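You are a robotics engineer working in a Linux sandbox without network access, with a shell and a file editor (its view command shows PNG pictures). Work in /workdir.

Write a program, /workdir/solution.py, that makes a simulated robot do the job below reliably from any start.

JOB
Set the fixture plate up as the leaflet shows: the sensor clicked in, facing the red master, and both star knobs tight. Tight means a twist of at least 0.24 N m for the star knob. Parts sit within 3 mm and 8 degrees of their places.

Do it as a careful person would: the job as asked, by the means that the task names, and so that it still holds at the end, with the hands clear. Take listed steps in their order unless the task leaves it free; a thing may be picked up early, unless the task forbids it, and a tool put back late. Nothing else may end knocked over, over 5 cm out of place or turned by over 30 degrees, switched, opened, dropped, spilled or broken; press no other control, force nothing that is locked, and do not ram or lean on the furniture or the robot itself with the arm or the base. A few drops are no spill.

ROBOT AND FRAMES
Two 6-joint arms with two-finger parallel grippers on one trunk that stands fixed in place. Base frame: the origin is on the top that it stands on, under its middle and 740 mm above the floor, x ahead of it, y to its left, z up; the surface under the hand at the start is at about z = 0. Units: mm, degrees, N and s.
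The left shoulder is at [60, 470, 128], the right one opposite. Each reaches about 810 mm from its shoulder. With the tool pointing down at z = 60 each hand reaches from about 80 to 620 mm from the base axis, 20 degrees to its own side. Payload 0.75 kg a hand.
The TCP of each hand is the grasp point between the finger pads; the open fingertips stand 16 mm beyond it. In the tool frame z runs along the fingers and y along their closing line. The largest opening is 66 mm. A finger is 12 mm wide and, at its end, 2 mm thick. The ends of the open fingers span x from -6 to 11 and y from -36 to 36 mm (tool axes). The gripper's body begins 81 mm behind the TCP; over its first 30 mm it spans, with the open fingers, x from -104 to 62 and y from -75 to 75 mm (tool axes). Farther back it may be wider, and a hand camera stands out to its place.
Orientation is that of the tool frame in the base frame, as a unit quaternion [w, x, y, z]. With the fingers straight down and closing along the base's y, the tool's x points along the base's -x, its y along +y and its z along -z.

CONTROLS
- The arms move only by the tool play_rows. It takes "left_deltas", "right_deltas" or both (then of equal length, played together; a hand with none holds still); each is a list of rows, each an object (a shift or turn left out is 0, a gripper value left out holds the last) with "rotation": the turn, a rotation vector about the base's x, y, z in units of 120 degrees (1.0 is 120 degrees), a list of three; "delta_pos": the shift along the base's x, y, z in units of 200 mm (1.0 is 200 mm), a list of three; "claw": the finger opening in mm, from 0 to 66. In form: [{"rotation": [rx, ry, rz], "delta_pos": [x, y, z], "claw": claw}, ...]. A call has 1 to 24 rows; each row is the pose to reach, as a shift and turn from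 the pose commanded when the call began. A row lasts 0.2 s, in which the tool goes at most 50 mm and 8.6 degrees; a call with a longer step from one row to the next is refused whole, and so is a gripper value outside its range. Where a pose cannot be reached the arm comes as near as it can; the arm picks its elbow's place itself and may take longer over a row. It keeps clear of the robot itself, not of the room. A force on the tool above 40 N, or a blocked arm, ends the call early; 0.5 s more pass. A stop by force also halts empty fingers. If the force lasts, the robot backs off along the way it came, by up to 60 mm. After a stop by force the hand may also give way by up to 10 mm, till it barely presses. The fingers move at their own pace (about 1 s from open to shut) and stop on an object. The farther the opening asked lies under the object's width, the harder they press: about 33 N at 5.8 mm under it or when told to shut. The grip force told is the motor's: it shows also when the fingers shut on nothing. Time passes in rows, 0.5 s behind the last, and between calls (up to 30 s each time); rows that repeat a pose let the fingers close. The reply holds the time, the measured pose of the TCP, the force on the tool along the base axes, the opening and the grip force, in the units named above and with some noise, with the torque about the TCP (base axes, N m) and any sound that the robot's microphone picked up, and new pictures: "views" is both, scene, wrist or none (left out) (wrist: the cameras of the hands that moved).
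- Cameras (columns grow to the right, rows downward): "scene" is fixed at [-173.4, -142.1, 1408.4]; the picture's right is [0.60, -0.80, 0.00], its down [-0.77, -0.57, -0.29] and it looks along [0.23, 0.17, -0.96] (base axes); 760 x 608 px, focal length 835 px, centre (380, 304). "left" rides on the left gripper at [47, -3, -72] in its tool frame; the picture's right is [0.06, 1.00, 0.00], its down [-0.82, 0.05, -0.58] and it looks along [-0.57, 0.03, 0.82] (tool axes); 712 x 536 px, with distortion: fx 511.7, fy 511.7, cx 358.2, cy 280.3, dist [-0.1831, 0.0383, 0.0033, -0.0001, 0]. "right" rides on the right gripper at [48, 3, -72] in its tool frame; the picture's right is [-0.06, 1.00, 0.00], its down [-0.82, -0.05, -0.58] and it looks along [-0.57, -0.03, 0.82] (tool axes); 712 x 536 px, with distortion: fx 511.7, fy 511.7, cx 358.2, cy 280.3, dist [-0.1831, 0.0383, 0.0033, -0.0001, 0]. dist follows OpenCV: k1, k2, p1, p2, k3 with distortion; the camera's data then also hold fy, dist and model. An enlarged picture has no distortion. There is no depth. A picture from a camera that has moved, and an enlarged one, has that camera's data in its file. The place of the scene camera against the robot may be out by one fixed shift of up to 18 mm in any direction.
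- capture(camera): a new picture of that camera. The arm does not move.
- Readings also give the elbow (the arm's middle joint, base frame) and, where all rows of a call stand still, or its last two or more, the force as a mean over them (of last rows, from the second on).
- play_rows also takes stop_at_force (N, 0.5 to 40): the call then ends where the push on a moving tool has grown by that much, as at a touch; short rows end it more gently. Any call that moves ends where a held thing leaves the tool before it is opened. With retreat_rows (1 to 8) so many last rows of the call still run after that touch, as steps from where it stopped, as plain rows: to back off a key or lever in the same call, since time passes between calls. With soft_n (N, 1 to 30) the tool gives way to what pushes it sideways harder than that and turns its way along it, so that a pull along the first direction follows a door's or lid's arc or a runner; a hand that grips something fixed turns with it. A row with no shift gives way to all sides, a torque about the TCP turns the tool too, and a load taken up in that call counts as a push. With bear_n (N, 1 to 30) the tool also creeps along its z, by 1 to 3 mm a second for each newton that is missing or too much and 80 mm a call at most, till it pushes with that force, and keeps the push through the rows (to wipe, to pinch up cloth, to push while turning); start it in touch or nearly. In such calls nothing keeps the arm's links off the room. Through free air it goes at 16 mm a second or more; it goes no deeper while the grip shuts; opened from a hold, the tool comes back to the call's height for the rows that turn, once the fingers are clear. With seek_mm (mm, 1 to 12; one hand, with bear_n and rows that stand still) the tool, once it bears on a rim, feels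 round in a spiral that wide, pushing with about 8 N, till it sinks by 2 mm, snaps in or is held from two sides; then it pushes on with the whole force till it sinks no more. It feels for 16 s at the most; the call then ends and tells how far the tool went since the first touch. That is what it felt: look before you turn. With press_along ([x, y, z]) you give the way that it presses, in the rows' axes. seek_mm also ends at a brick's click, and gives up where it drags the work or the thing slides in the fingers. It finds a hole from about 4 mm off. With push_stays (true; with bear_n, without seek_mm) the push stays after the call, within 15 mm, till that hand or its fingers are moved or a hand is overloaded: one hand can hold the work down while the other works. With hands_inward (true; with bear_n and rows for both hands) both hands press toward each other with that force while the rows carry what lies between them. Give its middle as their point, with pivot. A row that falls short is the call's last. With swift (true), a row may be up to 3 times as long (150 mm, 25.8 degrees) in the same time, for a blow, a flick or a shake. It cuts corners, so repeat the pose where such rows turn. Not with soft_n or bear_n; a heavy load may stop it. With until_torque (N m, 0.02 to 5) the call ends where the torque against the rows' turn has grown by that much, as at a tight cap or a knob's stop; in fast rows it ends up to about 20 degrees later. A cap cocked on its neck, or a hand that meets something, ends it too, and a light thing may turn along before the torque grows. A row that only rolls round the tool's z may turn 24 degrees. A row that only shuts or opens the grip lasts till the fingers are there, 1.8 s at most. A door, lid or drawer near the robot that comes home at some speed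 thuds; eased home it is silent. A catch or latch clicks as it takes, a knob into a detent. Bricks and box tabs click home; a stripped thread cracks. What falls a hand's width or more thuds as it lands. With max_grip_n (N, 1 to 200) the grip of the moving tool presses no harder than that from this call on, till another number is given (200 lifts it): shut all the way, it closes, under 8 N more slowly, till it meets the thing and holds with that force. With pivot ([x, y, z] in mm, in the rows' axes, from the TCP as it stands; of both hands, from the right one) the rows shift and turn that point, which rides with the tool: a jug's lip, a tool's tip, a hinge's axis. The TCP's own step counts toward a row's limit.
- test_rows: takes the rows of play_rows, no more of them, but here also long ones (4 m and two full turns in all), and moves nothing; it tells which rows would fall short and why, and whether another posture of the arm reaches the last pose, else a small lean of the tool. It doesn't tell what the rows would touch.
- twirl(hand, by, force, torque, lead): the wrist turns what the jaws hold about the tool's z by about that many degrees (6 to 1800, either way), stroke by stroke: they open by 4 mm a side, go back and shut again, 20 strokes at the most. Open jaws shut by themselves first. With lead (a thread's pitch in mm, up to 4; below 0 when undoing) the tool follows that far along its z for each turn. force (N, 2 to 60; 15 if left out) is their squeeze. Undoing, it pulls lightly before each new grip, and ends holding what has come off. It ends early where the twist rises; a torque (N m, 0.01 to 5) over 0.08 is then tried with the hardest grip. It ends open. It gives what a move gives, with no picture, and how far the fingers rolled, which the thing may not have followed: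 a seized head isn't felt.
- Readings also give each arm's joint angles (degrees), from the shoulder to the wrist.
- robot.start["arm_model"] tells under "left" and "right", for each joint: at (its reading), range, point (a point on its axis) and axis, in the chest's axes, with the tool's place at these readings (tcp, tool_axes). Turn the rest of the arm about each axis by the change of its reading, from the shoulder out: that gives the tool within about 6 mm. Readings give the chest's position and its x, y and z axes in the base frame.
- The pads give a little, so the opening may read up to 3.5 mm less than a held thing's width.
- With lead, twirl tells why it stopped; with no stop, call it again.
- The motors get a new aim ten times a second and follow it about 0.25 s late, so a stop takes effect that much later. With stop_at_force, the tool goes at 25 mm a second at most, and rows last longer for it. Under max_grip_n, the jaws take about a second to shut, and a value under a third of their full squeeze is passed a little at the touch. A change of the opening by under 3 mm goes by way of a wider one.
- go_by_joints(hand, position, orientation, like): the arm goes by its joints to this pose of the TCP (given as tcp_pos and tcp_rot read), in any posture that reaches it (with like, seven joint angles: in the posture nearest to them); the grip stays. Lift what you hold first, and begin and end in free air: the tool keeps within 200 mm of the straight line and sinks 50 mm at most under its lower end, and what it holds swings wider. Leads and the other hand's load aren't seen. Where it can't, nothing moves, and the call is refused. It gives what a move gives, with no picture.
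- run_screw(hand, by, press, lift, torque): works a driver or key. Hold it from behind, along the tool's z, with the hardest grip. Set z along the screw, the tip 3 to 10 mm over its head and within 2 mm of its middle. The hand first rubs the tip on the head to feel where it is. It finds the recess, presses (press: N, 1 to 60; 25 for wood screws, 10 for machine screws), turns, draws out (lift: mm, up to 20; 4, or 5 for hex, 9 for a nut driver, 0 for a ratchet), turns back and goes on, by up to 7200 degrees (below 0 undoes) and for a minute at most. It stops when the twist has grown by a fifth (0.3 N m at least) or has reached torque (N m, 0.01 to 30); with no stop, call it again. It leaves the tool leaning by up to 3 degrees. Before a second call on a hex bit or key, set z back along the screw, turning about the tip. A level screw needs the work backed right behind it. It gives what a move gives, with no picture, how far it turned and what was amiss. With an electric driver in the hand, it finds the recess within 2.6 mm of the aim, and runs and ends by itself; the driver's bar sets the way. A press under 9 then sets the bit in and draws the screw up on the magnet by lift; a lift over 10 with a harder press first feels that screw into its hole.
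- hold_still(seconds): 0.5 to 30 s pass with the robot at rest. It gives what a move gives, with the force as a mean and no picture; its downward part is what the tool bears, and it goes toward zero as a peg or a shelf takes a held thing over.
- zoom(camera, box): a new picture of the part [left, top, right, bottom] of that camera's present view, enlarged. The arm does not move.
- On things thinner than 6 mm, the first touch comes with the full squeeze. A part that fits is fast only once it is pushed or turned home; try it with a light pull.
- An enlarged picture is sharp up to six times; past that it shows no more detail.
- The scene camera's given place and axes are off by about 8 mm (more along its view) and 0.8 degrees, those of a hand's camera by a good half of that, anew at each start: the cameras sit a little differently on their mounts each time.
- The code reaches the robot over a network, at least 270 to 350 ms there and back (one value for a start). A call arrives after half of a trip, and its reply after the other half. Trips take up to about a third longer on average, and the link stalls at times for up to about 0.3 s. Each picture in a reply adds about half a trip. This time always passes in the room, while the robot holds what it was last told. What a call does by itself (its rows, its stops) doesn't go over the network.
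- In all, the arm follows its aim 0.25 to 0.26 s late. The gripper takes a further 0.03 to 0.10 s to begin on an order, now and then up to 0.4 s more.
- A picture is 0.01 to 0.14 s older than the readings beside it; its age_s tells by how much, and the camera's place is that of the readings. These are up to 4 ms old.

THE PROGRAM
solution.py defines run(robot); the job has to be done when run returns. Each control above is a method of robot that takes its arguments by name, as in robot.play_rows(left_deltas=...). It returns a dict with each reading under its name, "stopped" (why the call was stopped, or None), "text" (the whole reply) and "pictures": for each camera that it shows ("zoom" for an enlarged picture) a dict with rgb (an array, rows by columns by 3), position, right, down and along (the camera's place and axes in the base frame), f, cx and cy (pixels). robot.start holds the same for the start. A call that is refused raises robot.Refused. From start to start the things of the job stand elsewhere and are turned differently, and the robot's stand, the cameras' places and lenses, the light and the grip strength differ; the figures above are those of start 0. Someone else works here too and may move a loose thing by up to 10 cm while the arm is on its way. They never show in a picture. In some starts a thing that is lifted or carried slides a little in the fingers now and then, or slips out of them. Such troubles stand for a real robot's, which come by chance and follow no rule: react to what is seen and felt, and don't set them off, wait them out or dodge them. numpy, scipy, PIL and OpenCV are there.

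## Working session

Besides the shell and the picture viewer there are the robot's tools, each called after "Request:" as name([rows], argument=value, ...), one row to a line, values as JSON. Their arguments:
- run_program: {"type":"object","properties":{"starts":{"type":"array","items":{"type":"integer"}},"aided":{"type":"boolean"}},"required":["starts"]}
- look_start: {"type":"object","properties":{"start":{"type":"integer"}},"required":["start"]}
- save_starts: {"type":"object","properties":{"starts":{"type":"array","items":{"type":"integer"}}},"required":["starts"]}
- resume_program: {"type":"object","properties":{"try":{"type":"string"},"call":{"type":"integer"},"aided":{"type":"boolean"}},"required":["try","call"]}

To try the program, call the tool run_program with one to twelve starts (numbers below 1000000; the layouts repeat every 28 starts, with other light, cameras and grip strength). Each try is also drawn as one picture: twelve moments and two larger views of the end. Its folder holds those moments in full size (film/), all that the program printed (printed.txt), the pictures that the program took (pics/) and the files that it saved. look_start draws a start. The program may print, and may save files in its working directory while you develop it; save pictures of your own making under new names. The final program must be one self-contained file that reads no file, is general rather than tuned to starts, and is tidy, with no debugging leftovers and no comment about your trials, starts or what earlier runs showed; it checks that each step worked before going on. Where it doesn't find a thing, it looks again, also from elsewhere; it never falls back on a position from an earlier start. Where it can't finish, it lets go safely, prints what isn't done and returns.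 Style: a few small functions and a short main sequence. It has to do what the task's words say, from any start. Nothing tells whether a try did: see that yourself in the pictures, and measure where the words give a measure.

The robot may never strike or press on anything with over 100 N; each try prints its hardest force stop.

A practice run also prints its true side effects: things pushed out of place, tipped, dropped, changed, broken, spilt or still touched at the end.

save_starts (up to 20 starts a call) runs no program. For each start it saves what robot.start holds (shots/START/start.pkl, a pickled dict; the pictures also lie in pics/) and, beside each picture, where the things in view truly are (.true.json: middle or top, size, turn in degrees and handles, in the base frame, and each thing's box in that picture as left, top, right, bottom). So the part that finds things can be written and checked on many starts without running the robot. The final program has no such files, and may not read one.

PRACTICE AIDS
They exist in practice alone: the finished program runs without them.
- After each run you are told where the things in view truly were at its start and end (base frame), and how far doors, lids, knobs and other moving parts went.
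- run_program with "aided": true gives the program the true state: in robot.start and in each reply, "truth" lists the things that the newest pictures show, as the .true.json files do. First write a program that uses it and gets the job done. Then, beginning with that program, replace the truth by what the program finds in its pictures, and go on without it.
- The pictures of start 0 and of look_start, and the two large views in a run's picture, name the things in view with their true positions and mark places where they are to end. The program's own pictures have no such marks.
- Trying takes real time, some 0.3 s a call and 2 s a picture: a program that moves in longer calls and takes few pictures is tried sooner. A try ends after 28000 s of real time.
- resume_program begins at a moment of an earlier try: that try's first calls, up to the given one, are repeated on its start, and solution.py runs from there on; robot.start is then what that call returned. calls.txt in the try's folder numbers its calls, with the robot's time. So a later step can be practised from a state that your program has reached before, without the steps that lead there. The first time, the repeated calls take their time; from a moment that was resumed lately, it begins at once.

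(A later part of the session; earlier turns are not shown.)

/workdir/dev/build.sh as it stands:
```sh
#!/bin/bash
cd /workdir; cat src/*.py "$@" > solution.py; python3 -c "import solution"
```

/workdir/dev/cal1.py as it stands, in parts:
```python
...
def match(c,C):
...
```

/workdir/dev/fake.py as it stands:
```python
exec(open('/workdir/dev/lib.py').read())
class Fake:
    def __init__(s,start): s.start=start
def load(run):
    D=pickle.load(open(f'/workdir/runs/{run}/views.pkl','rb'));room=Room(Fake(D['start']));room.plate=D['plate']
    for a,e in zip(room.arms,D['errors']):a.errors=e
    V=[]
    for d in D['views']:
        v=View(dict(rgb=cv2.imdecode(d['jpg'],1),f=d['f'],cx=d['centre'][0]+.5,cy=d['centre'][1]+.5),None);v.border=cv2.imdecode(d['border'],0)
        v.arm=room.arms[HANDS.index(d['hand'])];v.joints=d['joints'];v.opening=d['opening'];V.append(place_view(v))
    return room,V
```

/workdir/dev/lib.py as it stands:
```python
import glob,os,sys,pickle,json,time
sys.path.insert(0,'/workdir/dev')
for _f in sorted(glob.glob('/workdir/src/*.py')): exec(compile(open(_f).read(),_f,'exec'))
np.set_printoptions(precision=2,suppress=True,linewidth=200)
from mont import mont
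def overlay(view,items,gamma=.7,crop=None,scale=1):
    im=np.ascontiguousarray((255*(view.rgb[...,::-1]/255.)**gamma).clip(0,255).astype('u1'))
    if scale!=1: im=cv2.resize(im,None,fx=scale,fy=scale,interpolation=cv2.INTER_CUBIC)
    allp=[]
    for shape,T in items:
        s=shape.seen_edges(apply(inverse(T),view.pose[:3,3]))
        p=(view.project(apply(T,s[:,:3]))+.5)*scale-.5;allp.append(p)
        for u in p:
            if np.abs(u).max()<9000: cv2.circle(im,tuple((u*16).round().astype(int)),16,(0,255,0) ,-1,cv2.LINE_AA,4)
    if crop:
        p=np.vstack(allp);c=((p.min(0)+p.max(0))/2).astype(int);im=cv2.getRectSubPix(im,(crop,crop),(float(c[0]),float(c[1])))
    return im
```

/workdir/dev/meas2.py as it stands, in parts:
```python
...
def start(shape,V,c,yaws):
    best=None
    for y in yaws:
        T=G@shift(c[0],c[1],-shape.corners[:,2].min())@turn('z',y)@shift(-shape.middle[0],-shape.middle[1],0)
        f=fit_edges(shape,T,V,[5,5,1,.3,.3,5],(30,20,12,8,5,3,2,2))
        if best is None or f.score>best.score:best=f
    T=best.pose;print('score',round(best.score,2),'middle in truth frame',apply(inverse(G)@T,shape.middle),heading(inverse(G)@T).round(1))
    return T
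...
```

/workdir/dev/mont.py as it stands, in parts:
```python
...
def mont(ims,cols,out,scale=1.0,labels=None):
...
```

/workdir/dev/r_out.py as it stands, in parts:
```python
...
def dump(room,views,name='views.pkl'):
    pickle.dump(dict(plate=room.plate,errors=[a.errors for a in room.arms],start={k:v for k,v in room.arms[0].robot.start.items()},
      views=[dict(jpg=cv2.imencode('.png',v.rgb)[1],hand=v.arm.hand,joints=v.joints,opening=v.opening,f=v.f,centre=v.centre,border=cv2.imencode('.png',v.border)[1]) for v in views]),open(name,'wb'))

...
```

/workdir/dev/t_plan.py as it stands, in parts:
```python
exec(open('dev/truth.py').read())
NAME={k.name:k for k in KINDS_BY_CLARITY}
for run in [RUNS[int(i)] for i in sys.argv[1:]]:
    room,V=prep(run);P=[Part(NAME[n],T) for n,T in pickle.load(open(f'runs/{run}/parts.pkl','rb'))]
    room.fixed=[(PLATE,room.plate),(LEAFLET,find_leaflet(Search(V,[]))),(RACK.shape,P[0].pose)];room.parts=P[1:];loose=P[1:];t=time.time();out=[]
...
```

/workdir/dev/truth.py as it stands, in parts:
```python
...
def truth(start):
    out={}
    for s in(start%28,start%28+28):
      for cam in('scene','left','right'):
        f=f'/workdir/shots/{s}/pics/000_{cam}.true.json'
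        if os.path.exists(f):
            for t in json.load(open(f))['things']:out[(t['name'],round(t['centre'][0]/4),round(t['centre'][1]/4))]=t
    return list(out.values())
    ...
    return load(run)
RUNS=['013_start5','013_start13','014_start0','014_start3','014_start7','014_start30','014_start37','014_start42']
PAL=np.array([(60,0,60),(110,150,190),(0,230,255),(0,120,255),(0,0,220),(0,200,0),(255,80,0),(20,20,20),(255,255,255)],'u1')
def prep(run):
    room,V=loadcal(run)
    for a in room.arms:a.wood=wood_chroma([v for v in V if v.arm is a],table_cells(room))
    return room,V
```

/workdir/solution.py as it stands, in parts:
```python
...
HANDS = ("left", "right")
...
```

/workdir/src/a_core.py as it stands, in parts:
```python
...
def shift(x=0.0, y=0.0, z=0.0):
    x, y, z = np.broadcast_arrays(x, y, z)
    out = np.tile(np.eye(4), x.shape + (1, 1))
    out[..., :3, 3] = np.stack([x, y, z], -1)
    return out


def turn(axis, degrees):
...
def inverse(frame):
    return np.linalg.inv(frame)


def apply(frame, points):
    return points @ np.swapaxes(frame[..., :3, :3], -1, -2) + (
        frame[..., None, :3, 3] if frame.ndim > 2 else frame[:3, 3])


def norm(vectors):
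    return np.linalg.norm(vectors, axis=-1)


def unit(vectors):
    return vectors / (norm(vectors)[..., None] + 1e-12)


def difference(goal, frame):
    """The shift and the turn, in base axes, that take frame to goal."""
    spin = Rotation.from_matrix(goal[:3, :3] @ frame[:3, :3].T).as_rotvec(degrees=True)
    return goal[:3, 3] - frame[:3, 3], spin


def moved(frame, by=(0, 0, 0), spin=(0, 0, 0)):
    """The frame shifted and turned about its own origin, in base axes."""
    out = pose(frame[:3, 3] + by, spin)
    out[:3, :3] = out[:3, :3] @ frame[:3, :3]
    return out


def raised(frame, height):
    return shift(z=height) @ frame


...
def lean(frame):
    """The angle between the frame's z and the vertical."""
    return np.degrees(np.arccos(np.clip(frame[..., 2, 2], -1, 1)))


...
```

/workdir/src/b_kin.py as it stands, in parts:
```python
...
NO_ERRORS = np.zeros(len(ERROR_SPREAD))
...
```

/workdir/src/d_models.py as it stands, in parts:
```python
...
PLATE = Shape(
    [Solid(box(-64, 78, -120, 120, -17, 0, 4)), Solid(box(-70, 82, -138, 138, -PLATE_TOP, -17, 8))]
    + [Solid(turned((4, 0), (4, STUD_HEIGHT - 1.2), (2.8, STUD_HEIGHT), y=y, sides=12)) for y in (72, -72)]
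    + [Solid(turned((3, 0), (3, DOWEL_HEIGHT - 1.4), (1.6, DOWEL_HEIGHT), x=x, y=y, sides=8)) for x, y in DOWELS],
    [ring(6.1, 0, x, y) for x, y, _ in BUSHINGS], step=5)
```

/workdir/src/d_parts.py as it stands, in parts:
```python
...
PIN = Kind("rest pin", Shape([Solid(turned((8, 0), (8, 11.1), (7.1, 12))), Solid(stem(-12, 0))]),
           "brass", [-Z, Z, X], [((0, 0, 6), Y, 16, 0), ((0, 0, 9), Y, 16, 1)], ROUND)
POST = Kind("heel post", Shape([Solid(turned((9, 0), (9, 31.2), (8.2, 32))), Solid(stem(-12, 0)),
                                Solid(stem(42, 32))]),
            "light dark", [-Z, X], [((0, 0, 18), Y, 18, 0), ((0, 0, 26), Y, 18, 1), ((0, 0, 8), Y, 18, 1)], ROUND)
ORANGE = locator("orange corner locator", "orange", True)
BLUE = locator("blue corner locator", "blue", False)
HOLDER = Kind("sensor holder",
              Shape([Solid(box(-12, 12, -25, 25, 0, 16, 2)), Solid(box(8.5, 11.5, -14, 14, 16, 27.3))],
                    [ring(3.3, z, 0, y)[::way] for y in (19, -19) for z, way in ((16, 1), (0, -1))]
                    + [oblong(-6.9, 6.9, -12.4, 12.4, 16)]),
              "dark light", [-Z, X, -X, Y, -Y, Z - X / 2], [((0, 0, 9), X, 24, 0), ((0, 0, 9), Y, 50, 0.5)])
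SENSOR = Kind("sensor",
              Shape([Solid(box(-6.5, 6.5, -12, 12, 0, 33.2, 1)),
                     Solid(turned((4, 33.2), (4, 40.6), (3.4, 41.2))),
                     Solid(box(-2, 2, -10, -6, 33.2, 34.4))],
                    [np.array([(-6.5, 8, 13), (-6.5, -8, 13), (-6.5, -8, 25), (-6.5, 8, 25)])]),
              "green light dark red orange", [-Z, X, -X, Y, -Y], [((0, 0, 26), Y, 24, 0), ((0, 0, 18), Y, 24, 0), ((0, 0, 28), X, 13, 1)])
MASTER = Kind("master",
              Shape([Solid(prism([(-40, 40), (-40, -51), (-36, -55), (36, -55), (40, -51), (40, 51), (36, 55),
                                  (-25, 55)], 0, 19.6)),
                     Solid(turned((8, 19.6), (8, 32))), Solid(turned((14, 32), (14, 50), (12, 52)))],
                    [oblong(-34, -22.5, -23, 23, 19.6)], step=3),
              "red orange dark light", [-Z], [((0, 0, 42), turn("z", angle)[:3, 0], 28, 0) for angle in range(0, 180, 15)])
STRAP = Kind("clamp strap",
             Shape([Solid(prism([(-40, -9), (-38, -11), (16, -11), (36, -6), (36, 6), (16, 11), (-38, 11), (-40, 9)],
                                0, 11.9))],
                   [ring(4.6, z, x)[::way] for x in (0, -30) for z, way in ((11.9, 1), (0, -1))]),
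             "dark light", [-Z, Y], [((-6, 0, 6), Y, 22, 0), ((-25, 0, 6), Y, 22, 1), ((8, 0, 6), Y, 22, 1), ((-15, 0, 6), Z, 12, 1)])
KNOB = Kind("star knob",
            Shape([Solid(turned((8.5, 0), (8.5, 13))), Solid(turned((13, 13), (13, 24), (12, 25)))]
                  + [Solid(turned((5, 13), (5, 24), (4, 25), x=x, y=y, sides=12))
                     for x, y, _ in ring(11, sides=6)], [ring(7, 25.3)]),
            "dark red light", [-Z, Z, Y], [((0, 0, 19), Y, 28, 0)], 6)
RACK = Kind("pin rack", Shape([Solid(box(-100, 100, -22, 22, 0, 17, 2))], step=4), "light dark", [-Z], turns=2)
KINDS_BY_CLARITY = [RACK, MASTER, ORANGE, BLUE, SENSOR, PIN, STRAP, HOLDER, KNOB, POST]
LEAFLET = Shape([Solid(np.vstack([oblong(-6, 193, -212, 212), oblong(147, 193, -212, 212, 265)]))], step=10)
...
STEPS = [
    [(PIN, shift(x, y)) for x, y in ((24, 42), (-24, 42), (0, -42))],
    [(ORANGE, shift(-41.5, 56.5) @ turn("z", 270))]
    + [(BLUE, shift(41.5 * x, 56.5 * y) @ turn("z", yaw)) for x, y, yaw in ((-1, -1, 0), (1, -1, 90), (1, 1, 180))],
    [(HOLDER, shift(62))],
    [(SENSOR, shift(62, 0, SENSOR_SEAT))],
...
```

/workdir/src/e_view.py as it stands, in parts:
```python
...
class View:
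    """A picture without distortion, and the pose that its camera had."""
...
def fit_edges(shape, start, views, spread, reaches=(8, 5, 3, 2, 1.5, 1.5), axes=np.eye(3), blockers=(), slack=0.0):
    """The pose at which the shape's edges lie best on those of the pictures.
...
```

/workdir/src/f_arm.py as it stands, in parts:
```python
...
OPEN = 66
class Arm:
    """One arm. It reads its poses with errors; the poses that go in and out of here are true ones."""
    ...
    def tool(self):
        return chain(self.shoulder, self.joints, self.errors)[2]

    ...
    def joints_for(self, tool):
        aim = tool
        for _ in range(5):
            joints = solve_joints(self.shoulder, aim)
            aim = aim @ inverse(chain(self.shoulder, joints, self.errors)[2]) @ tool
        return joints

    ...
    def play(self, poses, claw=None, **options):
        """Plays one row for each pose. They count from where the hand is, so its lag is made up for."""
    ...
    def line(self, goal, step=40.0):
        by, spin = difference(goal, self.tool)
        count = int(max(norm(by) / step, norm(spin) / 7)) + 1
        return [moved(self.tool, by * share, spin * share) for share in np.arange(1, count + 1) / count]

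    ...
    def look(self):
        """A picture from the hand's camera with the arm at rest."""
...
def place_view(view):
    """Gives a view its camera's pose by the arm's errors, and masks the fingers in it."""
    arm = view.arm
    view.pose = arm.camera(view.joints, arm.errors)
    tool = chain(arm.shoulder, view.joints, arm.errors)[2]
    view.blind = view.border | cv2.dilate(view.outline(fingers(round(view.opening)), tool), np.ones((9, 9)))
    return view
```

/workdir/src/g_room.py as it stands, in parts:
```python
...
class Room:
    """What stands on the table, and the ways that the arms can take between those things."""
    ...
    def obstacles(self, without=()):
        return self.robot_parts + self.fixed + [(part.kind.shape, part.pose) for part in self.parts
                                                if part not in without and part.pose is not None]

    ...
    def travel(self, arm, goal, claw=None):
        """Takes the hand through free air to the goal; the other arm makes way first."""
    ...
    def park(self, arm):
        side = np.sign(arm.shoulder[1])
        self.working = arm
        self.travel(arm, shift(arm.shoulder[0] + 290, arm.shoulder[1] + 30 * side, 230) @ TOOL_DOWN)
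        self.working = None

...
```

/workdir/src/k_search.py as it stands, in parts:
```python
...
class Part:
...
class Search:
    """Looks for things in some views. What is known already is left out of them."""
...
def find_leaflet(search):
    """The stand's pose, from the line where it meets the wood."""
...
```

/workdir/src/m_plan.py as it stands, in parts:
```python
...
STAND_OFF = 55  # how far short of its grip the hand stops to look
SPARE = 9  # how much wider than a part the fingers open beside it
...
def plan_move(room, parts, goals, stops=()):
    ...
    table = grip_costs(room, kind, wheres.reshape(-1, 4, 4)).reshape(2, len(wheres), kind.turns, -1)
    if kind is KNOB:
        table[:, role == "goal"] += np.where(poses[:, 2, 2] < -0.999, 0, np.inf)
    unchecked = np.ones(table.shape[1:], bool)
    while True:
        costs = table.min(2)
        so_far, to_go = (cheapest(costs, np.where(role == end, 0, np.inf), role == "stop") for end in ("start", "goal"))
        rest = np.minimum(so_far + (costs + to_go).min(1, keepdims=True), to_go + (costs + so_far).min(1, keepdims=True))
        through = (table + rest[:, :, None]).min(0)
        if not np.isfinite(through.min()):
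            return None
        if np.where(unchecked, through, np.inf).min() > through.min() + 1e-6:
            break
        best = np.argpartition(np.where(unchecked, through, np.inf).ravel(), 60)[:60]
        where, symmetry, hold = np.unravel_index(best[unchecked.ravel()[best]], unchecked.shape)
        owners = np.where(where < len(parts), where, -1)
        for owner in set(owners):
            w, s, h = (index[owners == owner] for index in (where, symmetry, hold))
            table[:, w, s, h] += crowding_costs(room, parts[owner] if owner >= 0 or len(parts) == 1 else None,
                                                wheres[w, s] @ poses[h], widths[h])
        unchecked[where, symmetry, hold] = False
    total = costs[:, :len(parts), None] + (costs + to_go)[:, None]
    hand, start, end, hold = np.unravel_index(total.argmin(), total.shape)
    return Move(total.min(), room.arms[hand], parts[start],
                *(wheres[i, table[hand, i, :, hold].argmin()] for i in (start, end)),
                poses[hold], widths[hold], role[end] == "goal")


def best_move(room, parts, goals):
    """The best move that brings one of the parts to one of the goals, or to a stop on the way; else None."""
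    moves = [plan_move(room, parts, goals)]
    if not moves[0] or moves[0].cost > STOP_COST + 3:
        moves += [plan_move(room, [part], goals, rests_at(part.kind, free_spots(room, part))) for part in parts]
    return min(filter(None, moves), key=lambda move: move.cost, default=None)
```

```bash
cd /workdir && python3 - <<'E'
s=open('src/m_plan.py').read()
s=s.replace('''        if not np.isfinite(through.min()):
            return None
        if np.where(unchecked, through, np.inf).min() > through.min() + 1e-6:
            break
        best = np.argpartition(np.where(unchecked, through, np.inf).ravel(), 60)[:60]
''','''        total = costs[:, :len(parts), None] + (costs + to_go)[:, None]
        if not np.isfinite(total.min()):
            return None
        if through.min() > total.min() + 1e-6:
            break
        best = np.argpartition(through.ravel(), 60)[:60]
''').replace('through = (table + rest[:, :, None]).min(0)','through = np.where(unchecked, (table + rest[:, :, None]).min(0), np.inf)').replace('''    total = costs[:, :len(parts), None] + (costs + to_go)[:, None]
    hand,''','''    hand,''')
open('src/m_plan.py','w').write(s)
E
cat > src/n_handle.py <<'E'


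# ---------------------------------------------------------------- handling parts

def creep(arm, goal, tolerance=0.7):
    """Brings the tool to a goal nearby in ever shorter steps, as the joints stick and slip."""
    way = arm.tool[:3, 3] - goal[:3, 3]
    for left in (24, 12, 6, 3, 1.5, 0, 0, 0, 0, 0):
        if left < 0.7 * norm(way):
            aim = moved(goal, unit(way) * left)
            if left < 3 and norm(difference(goal, arm.tool)[1]) < 1.2:
                aim[:3, :3] = arm.tool[:3, :3]
            arm.play(arm.line(aim, 12))
            log('creep', left, *difference(arm.tool, moved(goal, unit(way) * left)), arm.force)
            if not left and norm(difference(goal, arm.tool)[0]) < tolerance:
                break


def blockers_near(room, where, without):
    return [(shape, at) for shape, at in room.obstacles(without)
            if norm(apply(at, shape.middle) - where[:3, 3]) < shape.radius + 80]


def sight(room, arm, part):
    """Measures a loose part from close by."""
    view = place_view(arm.look())
    fit = fit_edges(part.kind.shape, part.pose, [view], [3, 3, 1, 1, 1, 4], (20, 12, 8, 5, 3, 2, 2),
                    blockers=blockers_near(room, part.pose, [part]))
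    log('sight', fit.score, fit.samples, *difference(fit.pose, part.pose), view=view, items=[(part.kind.shape, fit.pose)])
    return fit


def measure_load(arm, view):
    part = arm.load
    fit = fit_edges(part.kind.shape, arm.tool @ part.in_hand, [view], [2, 0.4, 1.5, 0.7, 3, 0.7], (20, 12, 8, 5, 3, 2, 2),
                    arm.tool[:3, :3])
    log('load', fit.score, fit.samples, *difference(inverse(arm.tool) @ fit.pose, part.in_hand), view=view,
        items=[(part.kind.shape, fit.pose)])
    part.in_hand = inverse(arm.tool) @ fit.pose


def take(room, move):
    arm, part = move.arm, move.part
    grip = inverse(part.pose) @ move.start @ move.hold
    room.travel(arm, part.pose @ grip @ shift(z=-STAND_OFF), OPEN)
    part.pose = sight(room, arm, part).pose
    arm.play(arm.line(part.pose @ grip @ shift(z=-30)), move.width + SPARE)
    part.pose = sight(room, arm, part).pose
    creep(arm, part.pose @ grip)
    arm.play([arm.tool] * 7, 0)
    log('grip', arm.width, arm.reply[arm.hand + '_grasp_force'], *difference(arm.tool, part.pose @ grip), arm.force)
    held = inverse(arm.tool) @ part.pose @ grip @ inverse(move.hold)
    nominal = inverse(move.hold)
    held[1, 3] = nominal[1, 3]
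    part.in_hand, part.pose, arm.load = held, None, part
    arm.play(arm.line(raised(arm.tool, 35), 12))
    measure_load(arm, place_view(arm.look()))


def seat(room, move, entry, force=12):
    arm, part = move.arm, move.part
    room.travel(arm, raised(move.end, entry + 25) @ inverse(part.in_hand))
    arm.play(arm.line(raised(move.end, entry + 14) @ inverse(part.in_hand)))
    view = place_view(arm.look())
    measure_load(arm, view)
    plate = fit_edges(PLATE, room.plate, [view], [1.5, 1.5, 0.7, 0.2, 0.2, 0.3], (12, 8, 5, 3, 2, 2),
                      blockers=[(part.kind.shape, arm.tool @ part.in_hand)] + [(p.kind.shape, p.pose) for p in room.parts if p.pose is not None])
    end = plate.pose @ inverse(room.plate) @ move.end
    log('plate', plate.score, plate.samples, *difference(end, move.end), view=view, items=[(PLATE, plate.pose)])
    goal = end @ inverse(part.in_hand)
    creep(arm, raised(goal, entry + 1.5), 0.5)
    r = arm.play([arm.tool] * 12, bear_n=force, press_along=[0, 0, -1])
    log('bear', *difference(arm.tool, goal), arm.force, r['stopped'], r['text'])
    if arm.tool[2, 3] > goal[2, 3] + 2.5:
        r = arm.play([arm.tool] * 4, bear_n=force, seek_mm=4, press_along=[0, 0, -1])
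        log('seek', *difference(arm.tool, goal), arm.force, r['stopped'], r['text'])
    return goal


def let_go(room, move):
    arm, part = move.arm, move.part
    arm.play([arm.tool] * 3, move.width + SPARE)
    part.pose, arm.load = move.end, None
    arm.play(arm.line(arm.tool @ shift(z=-STAND_OFF), 15))
    arm.play([arm.tool] * 2, OPEN)
    view = place_view(arm.look())
    fit = fit_edges(part.kind.shape, part.pose, [view], [1, 1, 4, 2, 2, 2], (20, 12, 8, 5, 3, 2, 2),
                    blockers=blockers_near(room, part.pose, [part]))
    log('placed', fit.score, fit.samples, *difference(fit.pose, part.pose), view=view, items=[(part.kind.shape, fit.pose)])
E
cat > dev/logger.py <<'E'

import pickle,time,re
np.set_printoptions(precision=1,suppress=True,linewidth=200)
LOG=open('log.txt','w');NPIC=[0]
def _f(a):
    if isinstance(a,np.ndarray):return '['+' '.join(f'{x:.1f}' for x in a.ravel())+']'
    if isinstance(a,float):return f'{a:.2f}'
    if isinstance(a,str) and '\n' in a:return ' | '.join(l for l in a.split('\n') if not re.match(r'(left_|right_|chest|clock)',l))
    return str(a)
def log(*a,view=None,items=()):
    s=' '.join(map(_f,a))
    if view is not None:
        NPIC[0]+=1;s+=f' #{NPIC[0]}';im=np.ascontiguousarray(view.rgb[...,::-1]);cv2.imwrite(f'v{NPIC[0]:03d}.png',im)
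        pickle.dump(dict(pose=view.pose,f=view.f,centre=view.centre,blind=cv2.imencode('.png',view.blind)[1],wood=view.arm.wood,tool=view.arm.tool,opening=view.opening,
            items=[(next((k.name for k in KINDS_BY_CLARITY if k.shape is sh),'plate'),T) for sh,T in items]),open(f'v{NPIC[0]:03d}.pkl','wb'))
    print(s,file=LOG,flush=True)
E
cat > dev/mkstate.py <<'E'
exec(open('dev/truth.py').read())
out={}
for run in RUNS:
    room,V=prep(run);P=pickle.load(open(f'runs/{run}/parts.pkl','rb'))
    key=tuple(np.round(room.arms[0].robot.start['left_tcp_pos'],-1).tolist()+np.round(room.arms[0].robot.start['right_tcp_pos'],-1).tolist())
    out[int(run.split('start')[1])]=dict(plate=room.plate.tolist(),errors=[a.errors.tolist() for a in room.arms],wood=[a.wood.tolist() for a in room.arms],leaf=find_leaflet(Search(V,[])).tolist(),parts=[(n,T.round(4).tolist()) for n,T in P])
open('dev/state.py','w').write('STATES='+repr(out)+'''
def restore(robot,n):
    D=STATES[n];room=Room(robot);room.plate=np.array(D['plate']);NAME={k.name:k for k in KINDS_BY_CLARITY}
    for a,e,w in zip(room.arms,D['errors'],D['wood']):a.errors=np.array(e);a.wood=np.array(w)
    for a in room.arms: room.park(a)
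    P=[Part(NAME[n],moved(np.array(T))) for n,T in D['parts']]
    room.fixed=[(PLATE,room.plate),(LEAFLET,np.array(D['leaf'])),(RACK.shape,P[0].pose)];room.parts=P[1:]
    return room
''')
E
cat > dev/r_try.py <<'E'
ENTRY={PIN:12,ORANGE:11,BLUE:11,HOLDER:11,SENSOR:12,POST:12,MASTER:12,STRAP:20,KNOB:8}
def run(robot):
    room=restore(robot,0);loose=list(room.parts)
    for step in STEPS[:2]:
        todo=[(k,room.plate@s) for k,s in step]
        while todo:
            kind=todo[0][0];m=best_move(room,[p for p in loose if p.kind is kind],[g for k,g in todo if k is kind])
            log('==',kind.name,m.arm.hand,m.cost,m.start[:3,3],m.end[:3,3],180-lean(m.end@m.hold),inverse(m.hold)[:3,3])
            take(room,m);seat(room,m,ENTRY[kind]);let_go(room,m)
            loose.remove(m.part);todo=[(k,g) for k,g in todo if norm(g[:3,3]-m.end[:3,3])>1]
E
cat > dev/vw.py <<'E'
exec(open('/workdir/dev/lib.py').read())
NAME={k.name:k.shape for k in KINDS_BY_CLARITY};NAME['plate']=PLATE
def getv(run,i):
    run=glob.glob(f'/workdir/runs/{run}*')[0] if not os.path.isdir(f'/workdir/runs/{run}') else f'/workdir/runs/{run}'
    D=pickle.load(open(f'{run}/v{i:03d}.pkl','rb'));v=View(dict(rgb=cv2.imread(f'{run}/v{i:03d}.png')[...,::-1],f=D['f'],cx=D['centre'][0]+.5,cy=D['centre'][1]+.5),D['pose'])
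    v.blind=cv2.imdecode(D['blind'],0);v.arm=type('A',(),dict(wood=D['wood']));v.D=D;return v,[(NAME[n],T) for n,T in D['items']]
if __name__=='__main__':
    run,crop,cols,scale=sys.argv[1],int(sys.argv[2]),int(sys.argv[3]),float(sys.argv[4]);ims=[]
    for i in sys.argv[5:]:
        v,it=getv(run,int(i));ims.append(overlay(v,it,.8,crop if it and crop else None))
    mont(ims,cols,'/workdir/tmp/m.png',scale,sys.argv[5:])
E
python3 dev/mkstate.py; dev/build.sh dev/logger.py dev/state.py dev/r_try.py; rm -f log.txt
```

```text
(no output)
```

Request:
run_program(starts=[0])

```text
start 0: the program ran to its end; ended at 379 s after 221 calls; force stops 0; side effects: none; picture: runs/017_start0/film.png
truly, at the start (base frame, mm): rest pin middle [171.0, 34.0, 12.0], turned 150.0 degrees; rest pin middle [300.0, 328.0, 12.0], turned -37.0 degrees; rest pin middle [421.0, 122.0, 12.0], turned 123.0 degrees; heel post middle [144.0, 332.0, 27.0], turned -8.0 degrees; heel post middle [217.0, 62.0, 27.0], turned 45.0 degrees; orange corner locator middle [365.0, 232.0, 12.0], turned -130.0 degrees; blue corner locator middle [437.0, -42.0, 12.0], turned -150.0 degrees; blue corner locator middle [403.0, 315.0, 12.0], turned 99.0 degrees; blue corner locator middle [470.0, 85.0, 12.0], turned -4.0 degrees; sensor holder middle [219.0, 493.0, 14.0], turned 94.0 degrees; setting master middle [224.0, -361.0, 26.0], turned 18.0 degrees; clamp strap middle [197.0, -159.0, 6.0], turned -86.0 degrees; clamp strap middle [92.0, -111.0, 6.0], turned -46.0 degrees; part sensor middle [252.0, 429.0, 21.0], turned -165.0 degrees; star knob middle [267.0, -183.0, 13.0], turned 6.0 degrees; star knob middle [480.0, -255.0, 13.0], turned 180.0 degrees
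truly, at the end (base frame, mm): rest pin middle [300.0, -42.0, 32.0], turned -139.0 degrees; rest pin middle [324.0, 42.0, 32.0], turned 106.0 degrees; rest pin middle [276.0, 42.0, 32.0], turned 31.0 degrees; heel post middle [144.0, 332.0, 27.0], turned -8.0 degrees; heel post middle [217.0, 62.0, 27.0], turned 45.0 degrees; orange corner locator middle [263.0, 51.0, 44.0], turned -89.0 degrees; blue corner locator middle [336.0, -52.0, 44.0], turned 90.0 degrees; blue corner locator middle [337.0, 51.0, 44.0], turned -180.0 degrees; blue corner locator middle [263.0, -51.0, 44.0], turned 0.0 degrees; sensor holder middle [219.0, 493.0, 14.0], turned 94.0 degrees; setting master middle [224.0, -361.0, 26.0], turned 18.0 degrees; clamp strap middle [197.0, -159.0, 6.0], turned -86.0 degrees; clamp strap middle [92.0, -111.0, 6.0], turned -46.0 degrees; part sensor middle [252.0, 429.0, 21.0], turned -165.0 degrees; star knob middle [267.0, -183.0, 13.0], turned 6.0 degrees; star knob middle [480.0, -255.0, 13.0], turned 180.0 degrees
```

```bash
cd /workdir && ls runs/017_start0 | head -5; head -34 runs/017_start0/log.txt | cut -c1-330; echo ...; grep -v creep runs/017_start0/log.txt | tail -n +10 | cut -c1-200
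```

```text
calls.txt
film
film.png
log.txt
pics
== rest pin right 2.57 [179.0 32.1 11.8] [306.9 -45.5 32.0] 0.00 [2.5 0.0 20.0]
sight 0.52 73 [0.1 -0.1 -0.0] [0.2 0.2 0.3] #1
sight 0.50 72 [0.5 0.1 -0.1] [0.2 0.1 0.2] #2
creep 24 [-1.0 0.4 1.9] [0.0 0.0 0.1] [0.0 1.8 1.9]
creep 12 [1.6 -0.8 -1.7] [-0.1 0.2 0.2] [-0.1 2.3 1.5]
creep 6 [1.5 -0.1 0.6] [0.1 0.0 -0.3] [0.0 1.1 2.8]
creep 3 [-0.4 0.6 0.4] [-0.1 -0.1 0.2] [1.8 2.1 2.5]
creep 1.50 [-0.8 -0.5 -1.3] [-0.1 -0.1 0.2] [0.6 1.4 1.8]
creep 0 [-0.8 -0.5 -0.2] [-0.2 -0.1 0.2] [-0.6 -0.4 1.9]
creep 0 [-0.9 -0.9 -0.7] [-0.2 -0.1 0.3] [-0.6 -1.8 1.9]
creep 0 [0.2 -1.2 -2.6] [-0.4 0.1 0.2] [-0.9 -6.0 0.8]
creep 0 [0.2 -0.9 -0.5] [-0.5 0.1 0.2] [-2.1 -6.9 -0.4]
creep 0 [0.4 -0.5 -0.1] [-0.5 0.1 0.2] [-1.9 -7.4 0.0]
grip 14.40 32.60 [1.1 -0.4 -0.4] [-0.5 -0.1 0.2] [-1.8 -7.0 0.9]
load 0.47 38 [-0.3 -0.3 0.2] [0.0 1.4 -0.0] #3
load 0.51 39 [0.6 0.1 0.0] [0.1 0.8 -0.0] #4
plate 0.66 238 [0.1 -0.3 0.2] [0.0 0.1 -0.0] #5
creep 6 [-0.2 1.4 0.5] [-0.3 -0.3 0.2] [3.8 8.7 -0.5]
creep 3 [-0.1 -0.1 0.7] [0.1 0.0 -0.4] [4.6 7.3 -1.1]
creep 1.50 [1.0 -0.3 2.3] [0.3 -0.1 -0.4] [2.2 3.6 -1.8]
creep 0 [0.7 0.1 2.1] [0.6 -0.2 -0.4] [3.9 6.1 0.2]
creep 0 [0.6 -0.0 1.1] [0.7 -0.3 -0.4] [4.2 5.6 -0.3]
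creep 0 [0.7 -1.0 -0.4] [0.6 -0.2 -0.4] [2.9 5.5 0.4]
creep 0 [0.0 -0.6 -0.3] [0.6 -0.2 -0.4] [1.7 2.2 -1.3]
creep 0 [-0.1 -0.6 -0.2] [0.7 -0.3 -0.4] [2.2 2.4 -0.2]
bear [0.7 1.8 -2.8] [2.2 -1.1 -0.4] [-1.0 -3.7 12.4] None right joints allow a turn about the tool's z of: [180.0, -160.0]
placed 0.69 73 [0.2 0.2 0.1] [0.5 -0.0 -0.2] #6
== rest pin left 2.85 [314.0 324.7 10.6] [331.9 38.2 32.0] 0.00 [2.5 0.0 20.0]
sight 0.58 62 [-0.3 -0.8 0.8] [0.2 0.1 -0.0] #7
sight 0.67 73 [-0.0 -0.3 0.7] [0.3 0.1 0.4] #8
creep 12 [-0.5 -0.7 0.7] [-0.4 -0.0 -0.1] [-0.3 0.9 1.5]
creep 6 [0.5 -0.4 -0.5] [-0.1 -0.0 -0.0] [0.5 0.6 1.2]
creep 3 [0.1 0.0 0.7] [0.2 -0.1 0.2] [1.1 0.2 2.8]
creep 1.50 [-0.7 -0.4 -0.3] [0.2 -0.1 0.1] [0.2 0.3 1.4]
...
== rest pin left 2.85 [314.0 324.7 10.6] [331.9 38.2 32.0] 0.00 [2.5 0.0 20.0]
sight 0.58 62 [-0.3 -0.8 0.8] [0.2 0.1 -0.0] #7
sight 0.67 73 [-0.0 -0.3 0.7] [0.3 0.1 0.4] #8
grip 14.50 32.70 [-0.9 1.5 -0.1] [0.5 0.5 -0.1] [-2.1 1.4 0.4]
load 0.58 40 [0.0 0.1 -0.4] [0.2 0.1 -0.0] #9
load 0.51 39 [1.0 -0.3 -0.6] [0.0 -0.3 -0.0] #10
plate 0.62 274 [-0.6 -0.2 0.1] [-0.0 0.1 -0.1] #11
bear [1.4 -5.2 11.7] [-1.2 -1.1 -0.4] [0.5 -0.9 12.8] None left joints allow a turn about the tool's z of: [140.0, -210.0]
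seek [-0.9 -0.4 -1.6] [-1.0 -1.1 0.0] [3.0 -3.7 3.6] stopped in row 4 (left hand): it sank and bears again, or is held from two sides; the commanded pose is now the measured one left joints allow a tu
placed 0.63 73 [-1.0 -1.0 0.5] [-0.1 0.2 -0.2] #12
== rest pin left 2.86 [429.9 116.8 11.9] [283.9 38.8 32.0] 0.00 [2.5 0.0 20.0]
sight 0.55 73 [-0.3 -1.2 -0.2] [-0.1 0.0 0.0] #13
sight 0.56 73 [0.1 -0.3 0.3] [-0.1 -0.1 -0.0] #14
grip 14.40 32.70 [0.2 0.6 0.1] [0.5 0.4 0.1] [-4.1 3.2 -0.2]
load 0.47 39 [0.1 -0.2 -0.1] [0.2 -0.6 0.0] #15
load 0.54 39 [0.2 0.2 -0.0] [0.2 0.2 0.0] #16
plate 0.64 142 [-0.1 -0.1 0.5] [0.1 0.0 -0.1] #17
bear [0.0 -0.9 -0.8] [-0.3 -0.3 0.3] [-2.4 4.6 11.6] None left joints allow a turn about the tool's z of: [110.0, -230.0]
placed 0.59 62 [-0.3 -0.4 0.0] [0.1 0.0 0.0] #18
== orange corner locator left 1.69 [374.9 234.1 -0.4] [266.6 53.5 32.0] 0.00 [-3.5 5.0 22.0]
sight 0.60 246 [1.2 -0.8 0.1] [-0.2 -0.3 -0.6] #19
sight 0.64 257 [0.2 0.1 0.4] [-0.1 -0.4 0.1] #20
grip 32.80 32.90 [0.1 0.5 -0.5] [-0.0 -0.0 -0.4] [0.5 -0.6 5.9]
load 0.55 186 [-0.5 -0.1 0.3] [-0.3 0.2 0.0] #21
load 0.53 186 [0.3 0.1 0.3] [0.1 0.1 0.2] #22
plate 0.61 292 [-0.0 -0.4 0.6] [-0.1 -0.0 -0.1] #23
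bear [0.8 -0.8 9.3] [0.0 0.1 0.4] [-2.6 6.4 14.5] None left joints allow a turn about the tool's z of: [230.0, -110.0]
seek [0.2 -0.2 -0.6] [-0.3 -0.0 0.4] [-0.9 2.1 0.3] stopped in row 4 (left hand): it sank and bears again, or is held from two sides; the commanded pose is now the measured one left joints allow a tur
placed 0.60 244 [0.2 -0.7 -0.0] [-0.1 -0.2 0.6] #24
== blue corner locator left 1.34 [421.5 307.1 0.1] [349.6 52.5 32.0] 0.00 [8.5 5.0 19.0]
sight 0.61 211 [-0.2 -2.8 -0.1] [-0.5 -0.3 0.2] #25
sight 0.57 227 [-0.1 0.1 0.4] [-0.3 0.4 -0.1] #26
grip 33.20 33.00 [0.0 -0.1 -0.5] [-0.1 0.1 0.2] [-1.0 0.0 5.6]
load 0.47 186 [-0.6 -0.2 0.2] [-0.1 -0.2 -0.1] #27
load 0.40 186 [0.3 -0.1 0.0] [-0.1 0.0 0.5] #28
plate 0.55 49 [-0.8 -0.9 -0.4] [-0.1 -0.0 -0.1] #29
bear [0.1 -0.7 0.7] [-1.1 -0.6 -0.4] [-1.4 3.4 11.9] None left joints allow a turn about the tool's z of: [220.0, -120.0]
placed 0.57 200 [-0.3 -1.5 -0.1] [-0.8 -0.2 -0.1] #30
== blue corner locator left 1.79 [473.3 74.6 -0.4] [265.2 -59.5 32.0] 7.50 [7.0 5.0 22.7]
sight 0.68 212 [-0.9 -2.0 0.5] [-0.2 0.2 0.0] #31
sight 0.66 212 [-0.2 -0.3 0.0] [-0.8 0.5 0.0] #32
grip 33.20 32.80 [-0.6 0.6 0.7] [-0.0 0.4 0.3] [-3.3 2.8 0.3]
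load 0.49 185 [0.4 0.4 -0.8] [0.2 1.8 0.0] #33
load 0.46 185 [-0.1 -0.4 -0.0] [-0.1 -0.2 0.0] #34
plate 0.77 71 [-1.3 0.3 0.5] [-0.0 0.1 -0.1] #35
bear [0.3 -0.1 0.4] [-1.5 -0.3 0.1] [-0.1 -0.1 11.8] None left joints allow a turn about the tool's z of: [60.0, -280.0]
placed 0.59 219 [-0.6 -0.2 0.9] [-2.4 -2.2 0.5] #36
== blue corner locator right 2.13 [445.7 -40.7 -0.4] [348.2 -60.5 32.0] 7.50 [-4.9 5.0 21.1]
sight 0.62 222 [-0.6 -0.3 0.1] [-0.0 1.1 0.2] #37
sight 0.61 222 [-0.3 -0.1 0.2] [-0.4 0.7 -0.2] #38
grip 32.70 33.30 [-0.8 -1.8 -1.5] [-0.8 0.9 0.4] [-4.0 -4.0 -0.3]
load 0.46 182 [-0.2 -0.5 -0.6] [-0.7 -0.4 -0.4] #39
load 0.44 184 [0.5 0.4 -0.5] [0.2 0.3 0.0] #40
plate 0.59 182 [0.1 -0.3 -0.1] [-0.0 0.0 0.0] #41
bear [0.2 1.0 -0.2] [1.1 -0.5 -0.1] [-1.3 -2.4 11.4] None right joints allow a turn about the tool's z of: [290.0, -50.0]
placed 0.61 174 [-0.4 -0.5 -0.1] [-0.3 0.2 -0.1] #42
```

```bash
cd /workdir && python3 dev/vw.py 017 400 6 .6 1 2 3 4 5 6 19 20 21 22 23 24
```

```text
(no output)
```

View /workdir/tmp/m.png

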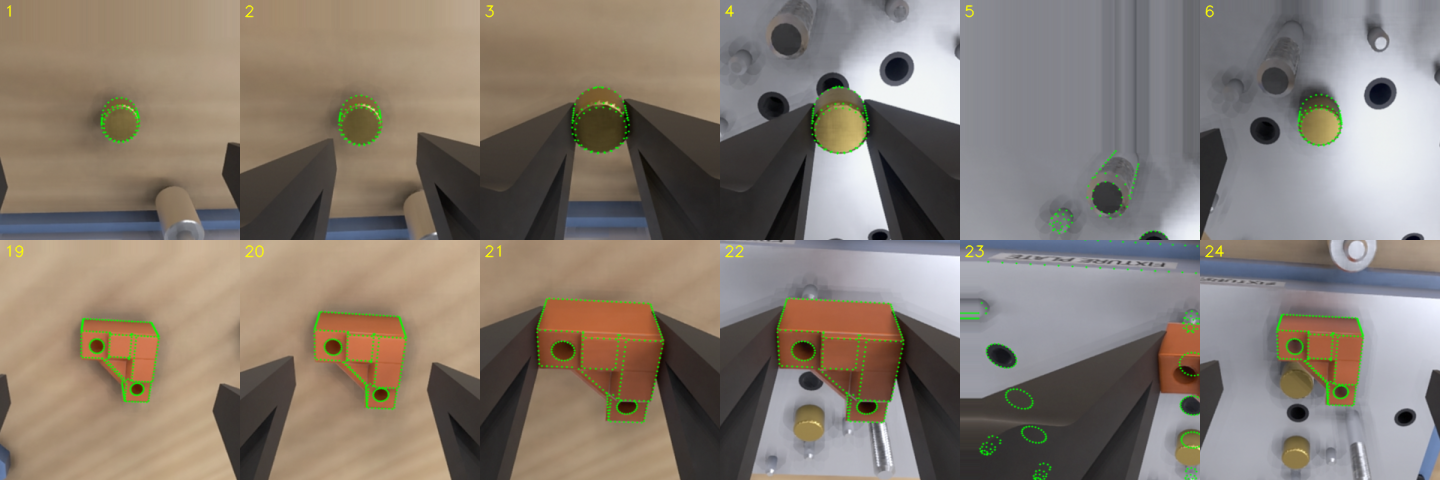

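```bash
cd /workdir && grep -n -B6 "^bear" runs/017_start0/log.txt | sed -n '9,14p;25,30p' | cut -c1-120; python3 - <<'E'
s=open('src/n_handle.py').read()
s=s.replace('''    creep(arm, raised(goal, entry + 1.5), 0.5)
''','''    creep(arm, raised(goal, entry + 1.5), 0.5)
    if part.kind is KNOB:
        return goal
    for depth in (0, 1.5, 3, 4.5):
        arm.play([moved(arm.tool, raised(goal, entry - depth)[:3, 3] - arm.tool[:3, 3])])
        log('enter', depth, *difference(arm.tool, raised(goal, entry - depth)), arm.force)
''')
open('src/n_handle.py','w').write(s)
E
cat > dev/r_try.py <<'E'
ENTRY={PIN:12,ORANGE:11,BLUE:11,HOLDER:11,SENSOR:12,POST:12,MASTER:12,STRAP:20,KNOB:8}
def screw(room,m,goal):
    arm=m.arm
    r=arm.play([arm.tool]*4,bear_n=4);log('bear',*difference(arm.tool,goal),arm.force,arm.joints,r['text'])
    r=arm.play([arm.tool@turn('z',a) for a in np.arange(15,160-arm.joints[5],15)],bear_n=4);log('turn',*difference(arm.tool,goal),arm.force,arm.joints,r['text'])
    v=place_view(arm.look());log('look',view=v)
    for k in range(4):
        r=arm.take(arm.robot.twirl(hand=arm.hand,by=1080,lead=1.25,torque=0.35));log('twirl',*difference(arm.tool,goal),arm.force,arm.joints,arm.width,r['stopped'],r['text'])
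        v=place_view(arm.look());log('look',view=v)
        if r['stopped']:break
def run(robot):
    robot.start=dict(START0,**robot.start) if 0 else robot.start
    room=restore(robot,0);loose=list(room.parts)
    for step in STEPS[:2]:
        for k,s in step:
            p=next(p for p in loose if p.kind is k);p.pose=room.plate@s;loose.remove(p)
    for step in STEPS[2:]:
        todo=[(k,room.plate@s) for k,s in step]
        while todo:
            kind=todo[0][0];m=best_move(room,[p for p in loose if p.kind is kind],[g for k,g in todo if k is kind])
            log('==',kind.name,m.arm.hand,m.cost,m.start[:3,3],m.end[:3,3],180-lean(m.end@m.hold),inverse(m.hold)[:3,3])
            if not m.final:return
            if kind is KNOB:m.end=min(m.end@turn('z',np.arange(0,360,10)),key=lambda e:abs(m.arm.joints_for(e@m.hold)[5]+145))
            take(room,m);g=seat(room,m,ENTRY[kind])
            if kind is KNOB:screw(room,m,g)
            let_go(room,m)
            loose.remove(m.part);todo=[(k,g) for k,g in todo if norm(g[:3,3]-m.end[:3,3])>1]
E
python3 - <<'E'
exec(open('dev/truth.py').read())
room,V=load('014_start0');st=room.arms[0].robot.start
print(st.keys());print(room.arms[0].mount,room.arms[0].shoulder)
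s=open('dev/mkstate.py').read()
s=s.replace("dict(plate=","dict(mounts=[a.mount.tolist() for a in room.arms],shoulders=[a.shoulder.tolist() for a in room.arms],plate=")
s=s.replace("    D=STATES[n];room=Room(robot);","""    D=STATES[n]
    def init(self,robot,hand):
        k=HANDS.index(hand);self.robot,self.hand,self.load,self.errors=robot,hand,None,NO_ERRORS;self.shoulder=np.array(D['shoulders'][k]);self.mount=np.array(D['mounts'][k]);self.take(robot.start)
    Arm.__init__=init
    room=Room(robot);""")
s=s.replace("    for a in room.arms: room.park(a)\n","").replace("    return room\n","    for a in room.arms: room.park(a)\n    return room\n")
open('dev/mkstate.py','w').write(s)
E
python3 dev/mkstate.py; dev/build.sh dev/logger.py dev/state.py dev/r_try.py; rm -f log.txt
```

```text
45-creep 1.50 [0.4 -0.9 2.2] [-0.4 -0.5 -0.2] [0.8 -1.0 1.2]
46-creep 0 [0.0 -1.2 0.3] [-0.4 -0.5 -0.2] [0.8 -1.1 1.7]
47-creep 0 [-0.7 0.7 -3.2] [-0.1 -0.5 -0.2] [2.4 -3.6 1.8]
48-creep 0 [-0.7 0.7 -3.0] [-0.1 -0.5 -0.2] [-2.0 3.6 -1.9]
49-creep 0 [-0.5 0.7 -0.0] [0.2 -0.3 -0.4] [-3.2 4.6 -0.3]
50-creep 0 [0.1 -0.2 1.7] [0.1 -0.3 -0.3] [-3.8 5.4 -0.7]
89-creep 6 [0.6 1.2 0.4] [-0.1 0.0 0.1] [-0.1 0.0 2.5]
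90-creep 3 [0.5 0.7 -1.8] [-0.1 0.0 0.1] [-1.0 -1.3 1.7]
91-creep 1.50 [0.4 0.9 -1.3] [-0.1 0.0 0.1] [-0.8 0.2 0.8]
92-creep 0 [0.1 1.4 -1.9] [0.2 0.2 0.1] [-1.3 2.4 0.5]
93-creep 0 [-0.2 1.0 -1.6] [0.2 0.2 0.2] [-2.2 5.6 0.1]
94-creep 0 [0.2 -0.1 0.3] [0.2 0.2 0.2] [-2.9 4.9 -0.8]
dict_keys(['stopped', 'text', 'clock', 'left_tcp_pos', 'left_tcp_rot', 'left_contact_force', 'left_ft_torque', 'left_width', 'left_grasp_force', 'left_joint angles', 'left_elbow', 'right_tcp_pos', 'right_tcp_rot', 'right_contact_force', 'right_ft_torque', 'right_width', 'right_grasp_force', 'right_joint angles', 'right_elbow', 'chest position', 'chest axes', 'pictures', 'arm_model'])
[[  0.06  -0.82  -0.57  47.46]
 [  1.     0.05   0.04  -3.12]
 [ -0.    -0.58   0.82 -71.86]
 [  0.     0.     0.     1.  ]] [ 60.  470.  127.9]
```

Request:
resume_program(try="017_start0", call=221)

```text
start 0: the program crashed; ended at 827 s after 244 calls; force stops 0; side effects: fx strap1 is still touched; picture: runs/018_start0/film.png
truly, at the start (base frame, mm): rest pin middle [171.0, 34.0, 12.0], turned 150.0 degrees; rest pin middle [300.0, 328.0, 12.0], turned -37.0 degrees; rest pin middle [421.0, 122.0, 12.0], turned 123.0 degrees; heel post middle [144.0, 332.0, 27.0], turned -8.0 degrees; heel post middle [217.0, 62.0, 27.0], turned 45.0 degrees; orange corner locator middle [365.0, 232.0, 12.0], turned -130.0 degrees; blue corner locator middle [437.0, -42.0, 12.0], turned -150.0 degrees; blue corner locator middle [403.0, 315.0, 12.0], turned 99.0 degrees; blue corner locator middle [470.0, 85.0, 12.0], turned -4.0 degrees; sensor holder middle [219.0, 493.0, 14.0], turned 94.0 degrees; setting master middle [224.0, -361.0, 26.0], turned 18.0 degrees; clamp strap middle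 [197.0, -159.0, 6.0], turned -86.0 degrees; clamp strap middle [92.0, -111.0, 6.0], turned -46.0 degrees; part sensor middle [252.0, 429.0, 21.0], turned -165.0 degrees; star knob middle [267.0, -183.0, 13.0], turned 6.0 degrees; star knob middle [480.0, -255.0, 13.0], turned 180.0 degrees
truly, at the end (base frame, mm): orange corner locator middle [278.0, 40.0, 44.0], turned -91.0 degrees; blue corner locator middle [352.0, 43.0, 44.0], turned 177.0 degrees; blue corner locator middle [469.0, 82.0, 12.0], turned 2.0 degrees; setting master middle [302.0, 0.0, 76.0], turned -89.0 degrees; clamp strap middle [232.0, -105.0, 218.0], turned 42.0 degrees; star knob middle [267.0, -183.0, 13.0], turned 6.0 degrees; star knob middle [480.0, -255.0, 13.0], turned 180.0 degrees; leaflet middle [610.0, -9.0, 133.0], turned -89.0 degrees
Traceback (most recent call last):
  File "solution.py", line 1376, in run
    take(room,m);g=seat(room,m,ENTRY[kind])
                   ~~~~^^^^^^^^^^^^^^^^^^^^
  File "solution.py", line 1292, in seat
    room.travel(arm, raised(move.end, entry + 25) @ inverse(part.in_hand))
    ~~~~~~~~~~~^^^^^^^^^^^^^^^^^^^^^^^^^^^^^^^^^^^^^^^^^^^^^^^^^^^^^^^^^^^
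  File "solution.py", line 684, in travel
    return arm.follow(path[1:], claw)
           ~~~~~~~~~~^^^^^^^^^^^^^^^^
  File "solution.py", line 608, in follow
    if self.play(rows, claw)["stopped"]:
       ~~~~~~~~~^^^^^^^^^^^^
  File "solution.py", line 585, in play
    return self.take(self.robot.play_rows(**{self.hand + "_deltas": rows}, **options))
                     ~~~~~~~~~~~~~~~~~~~~^^^^^^^^^^^^^^^^^^^^^^^^^^^^^^^^^^^^^^^^^^^^
Refused: row 1 steps farther than a row can; nothing moved
```

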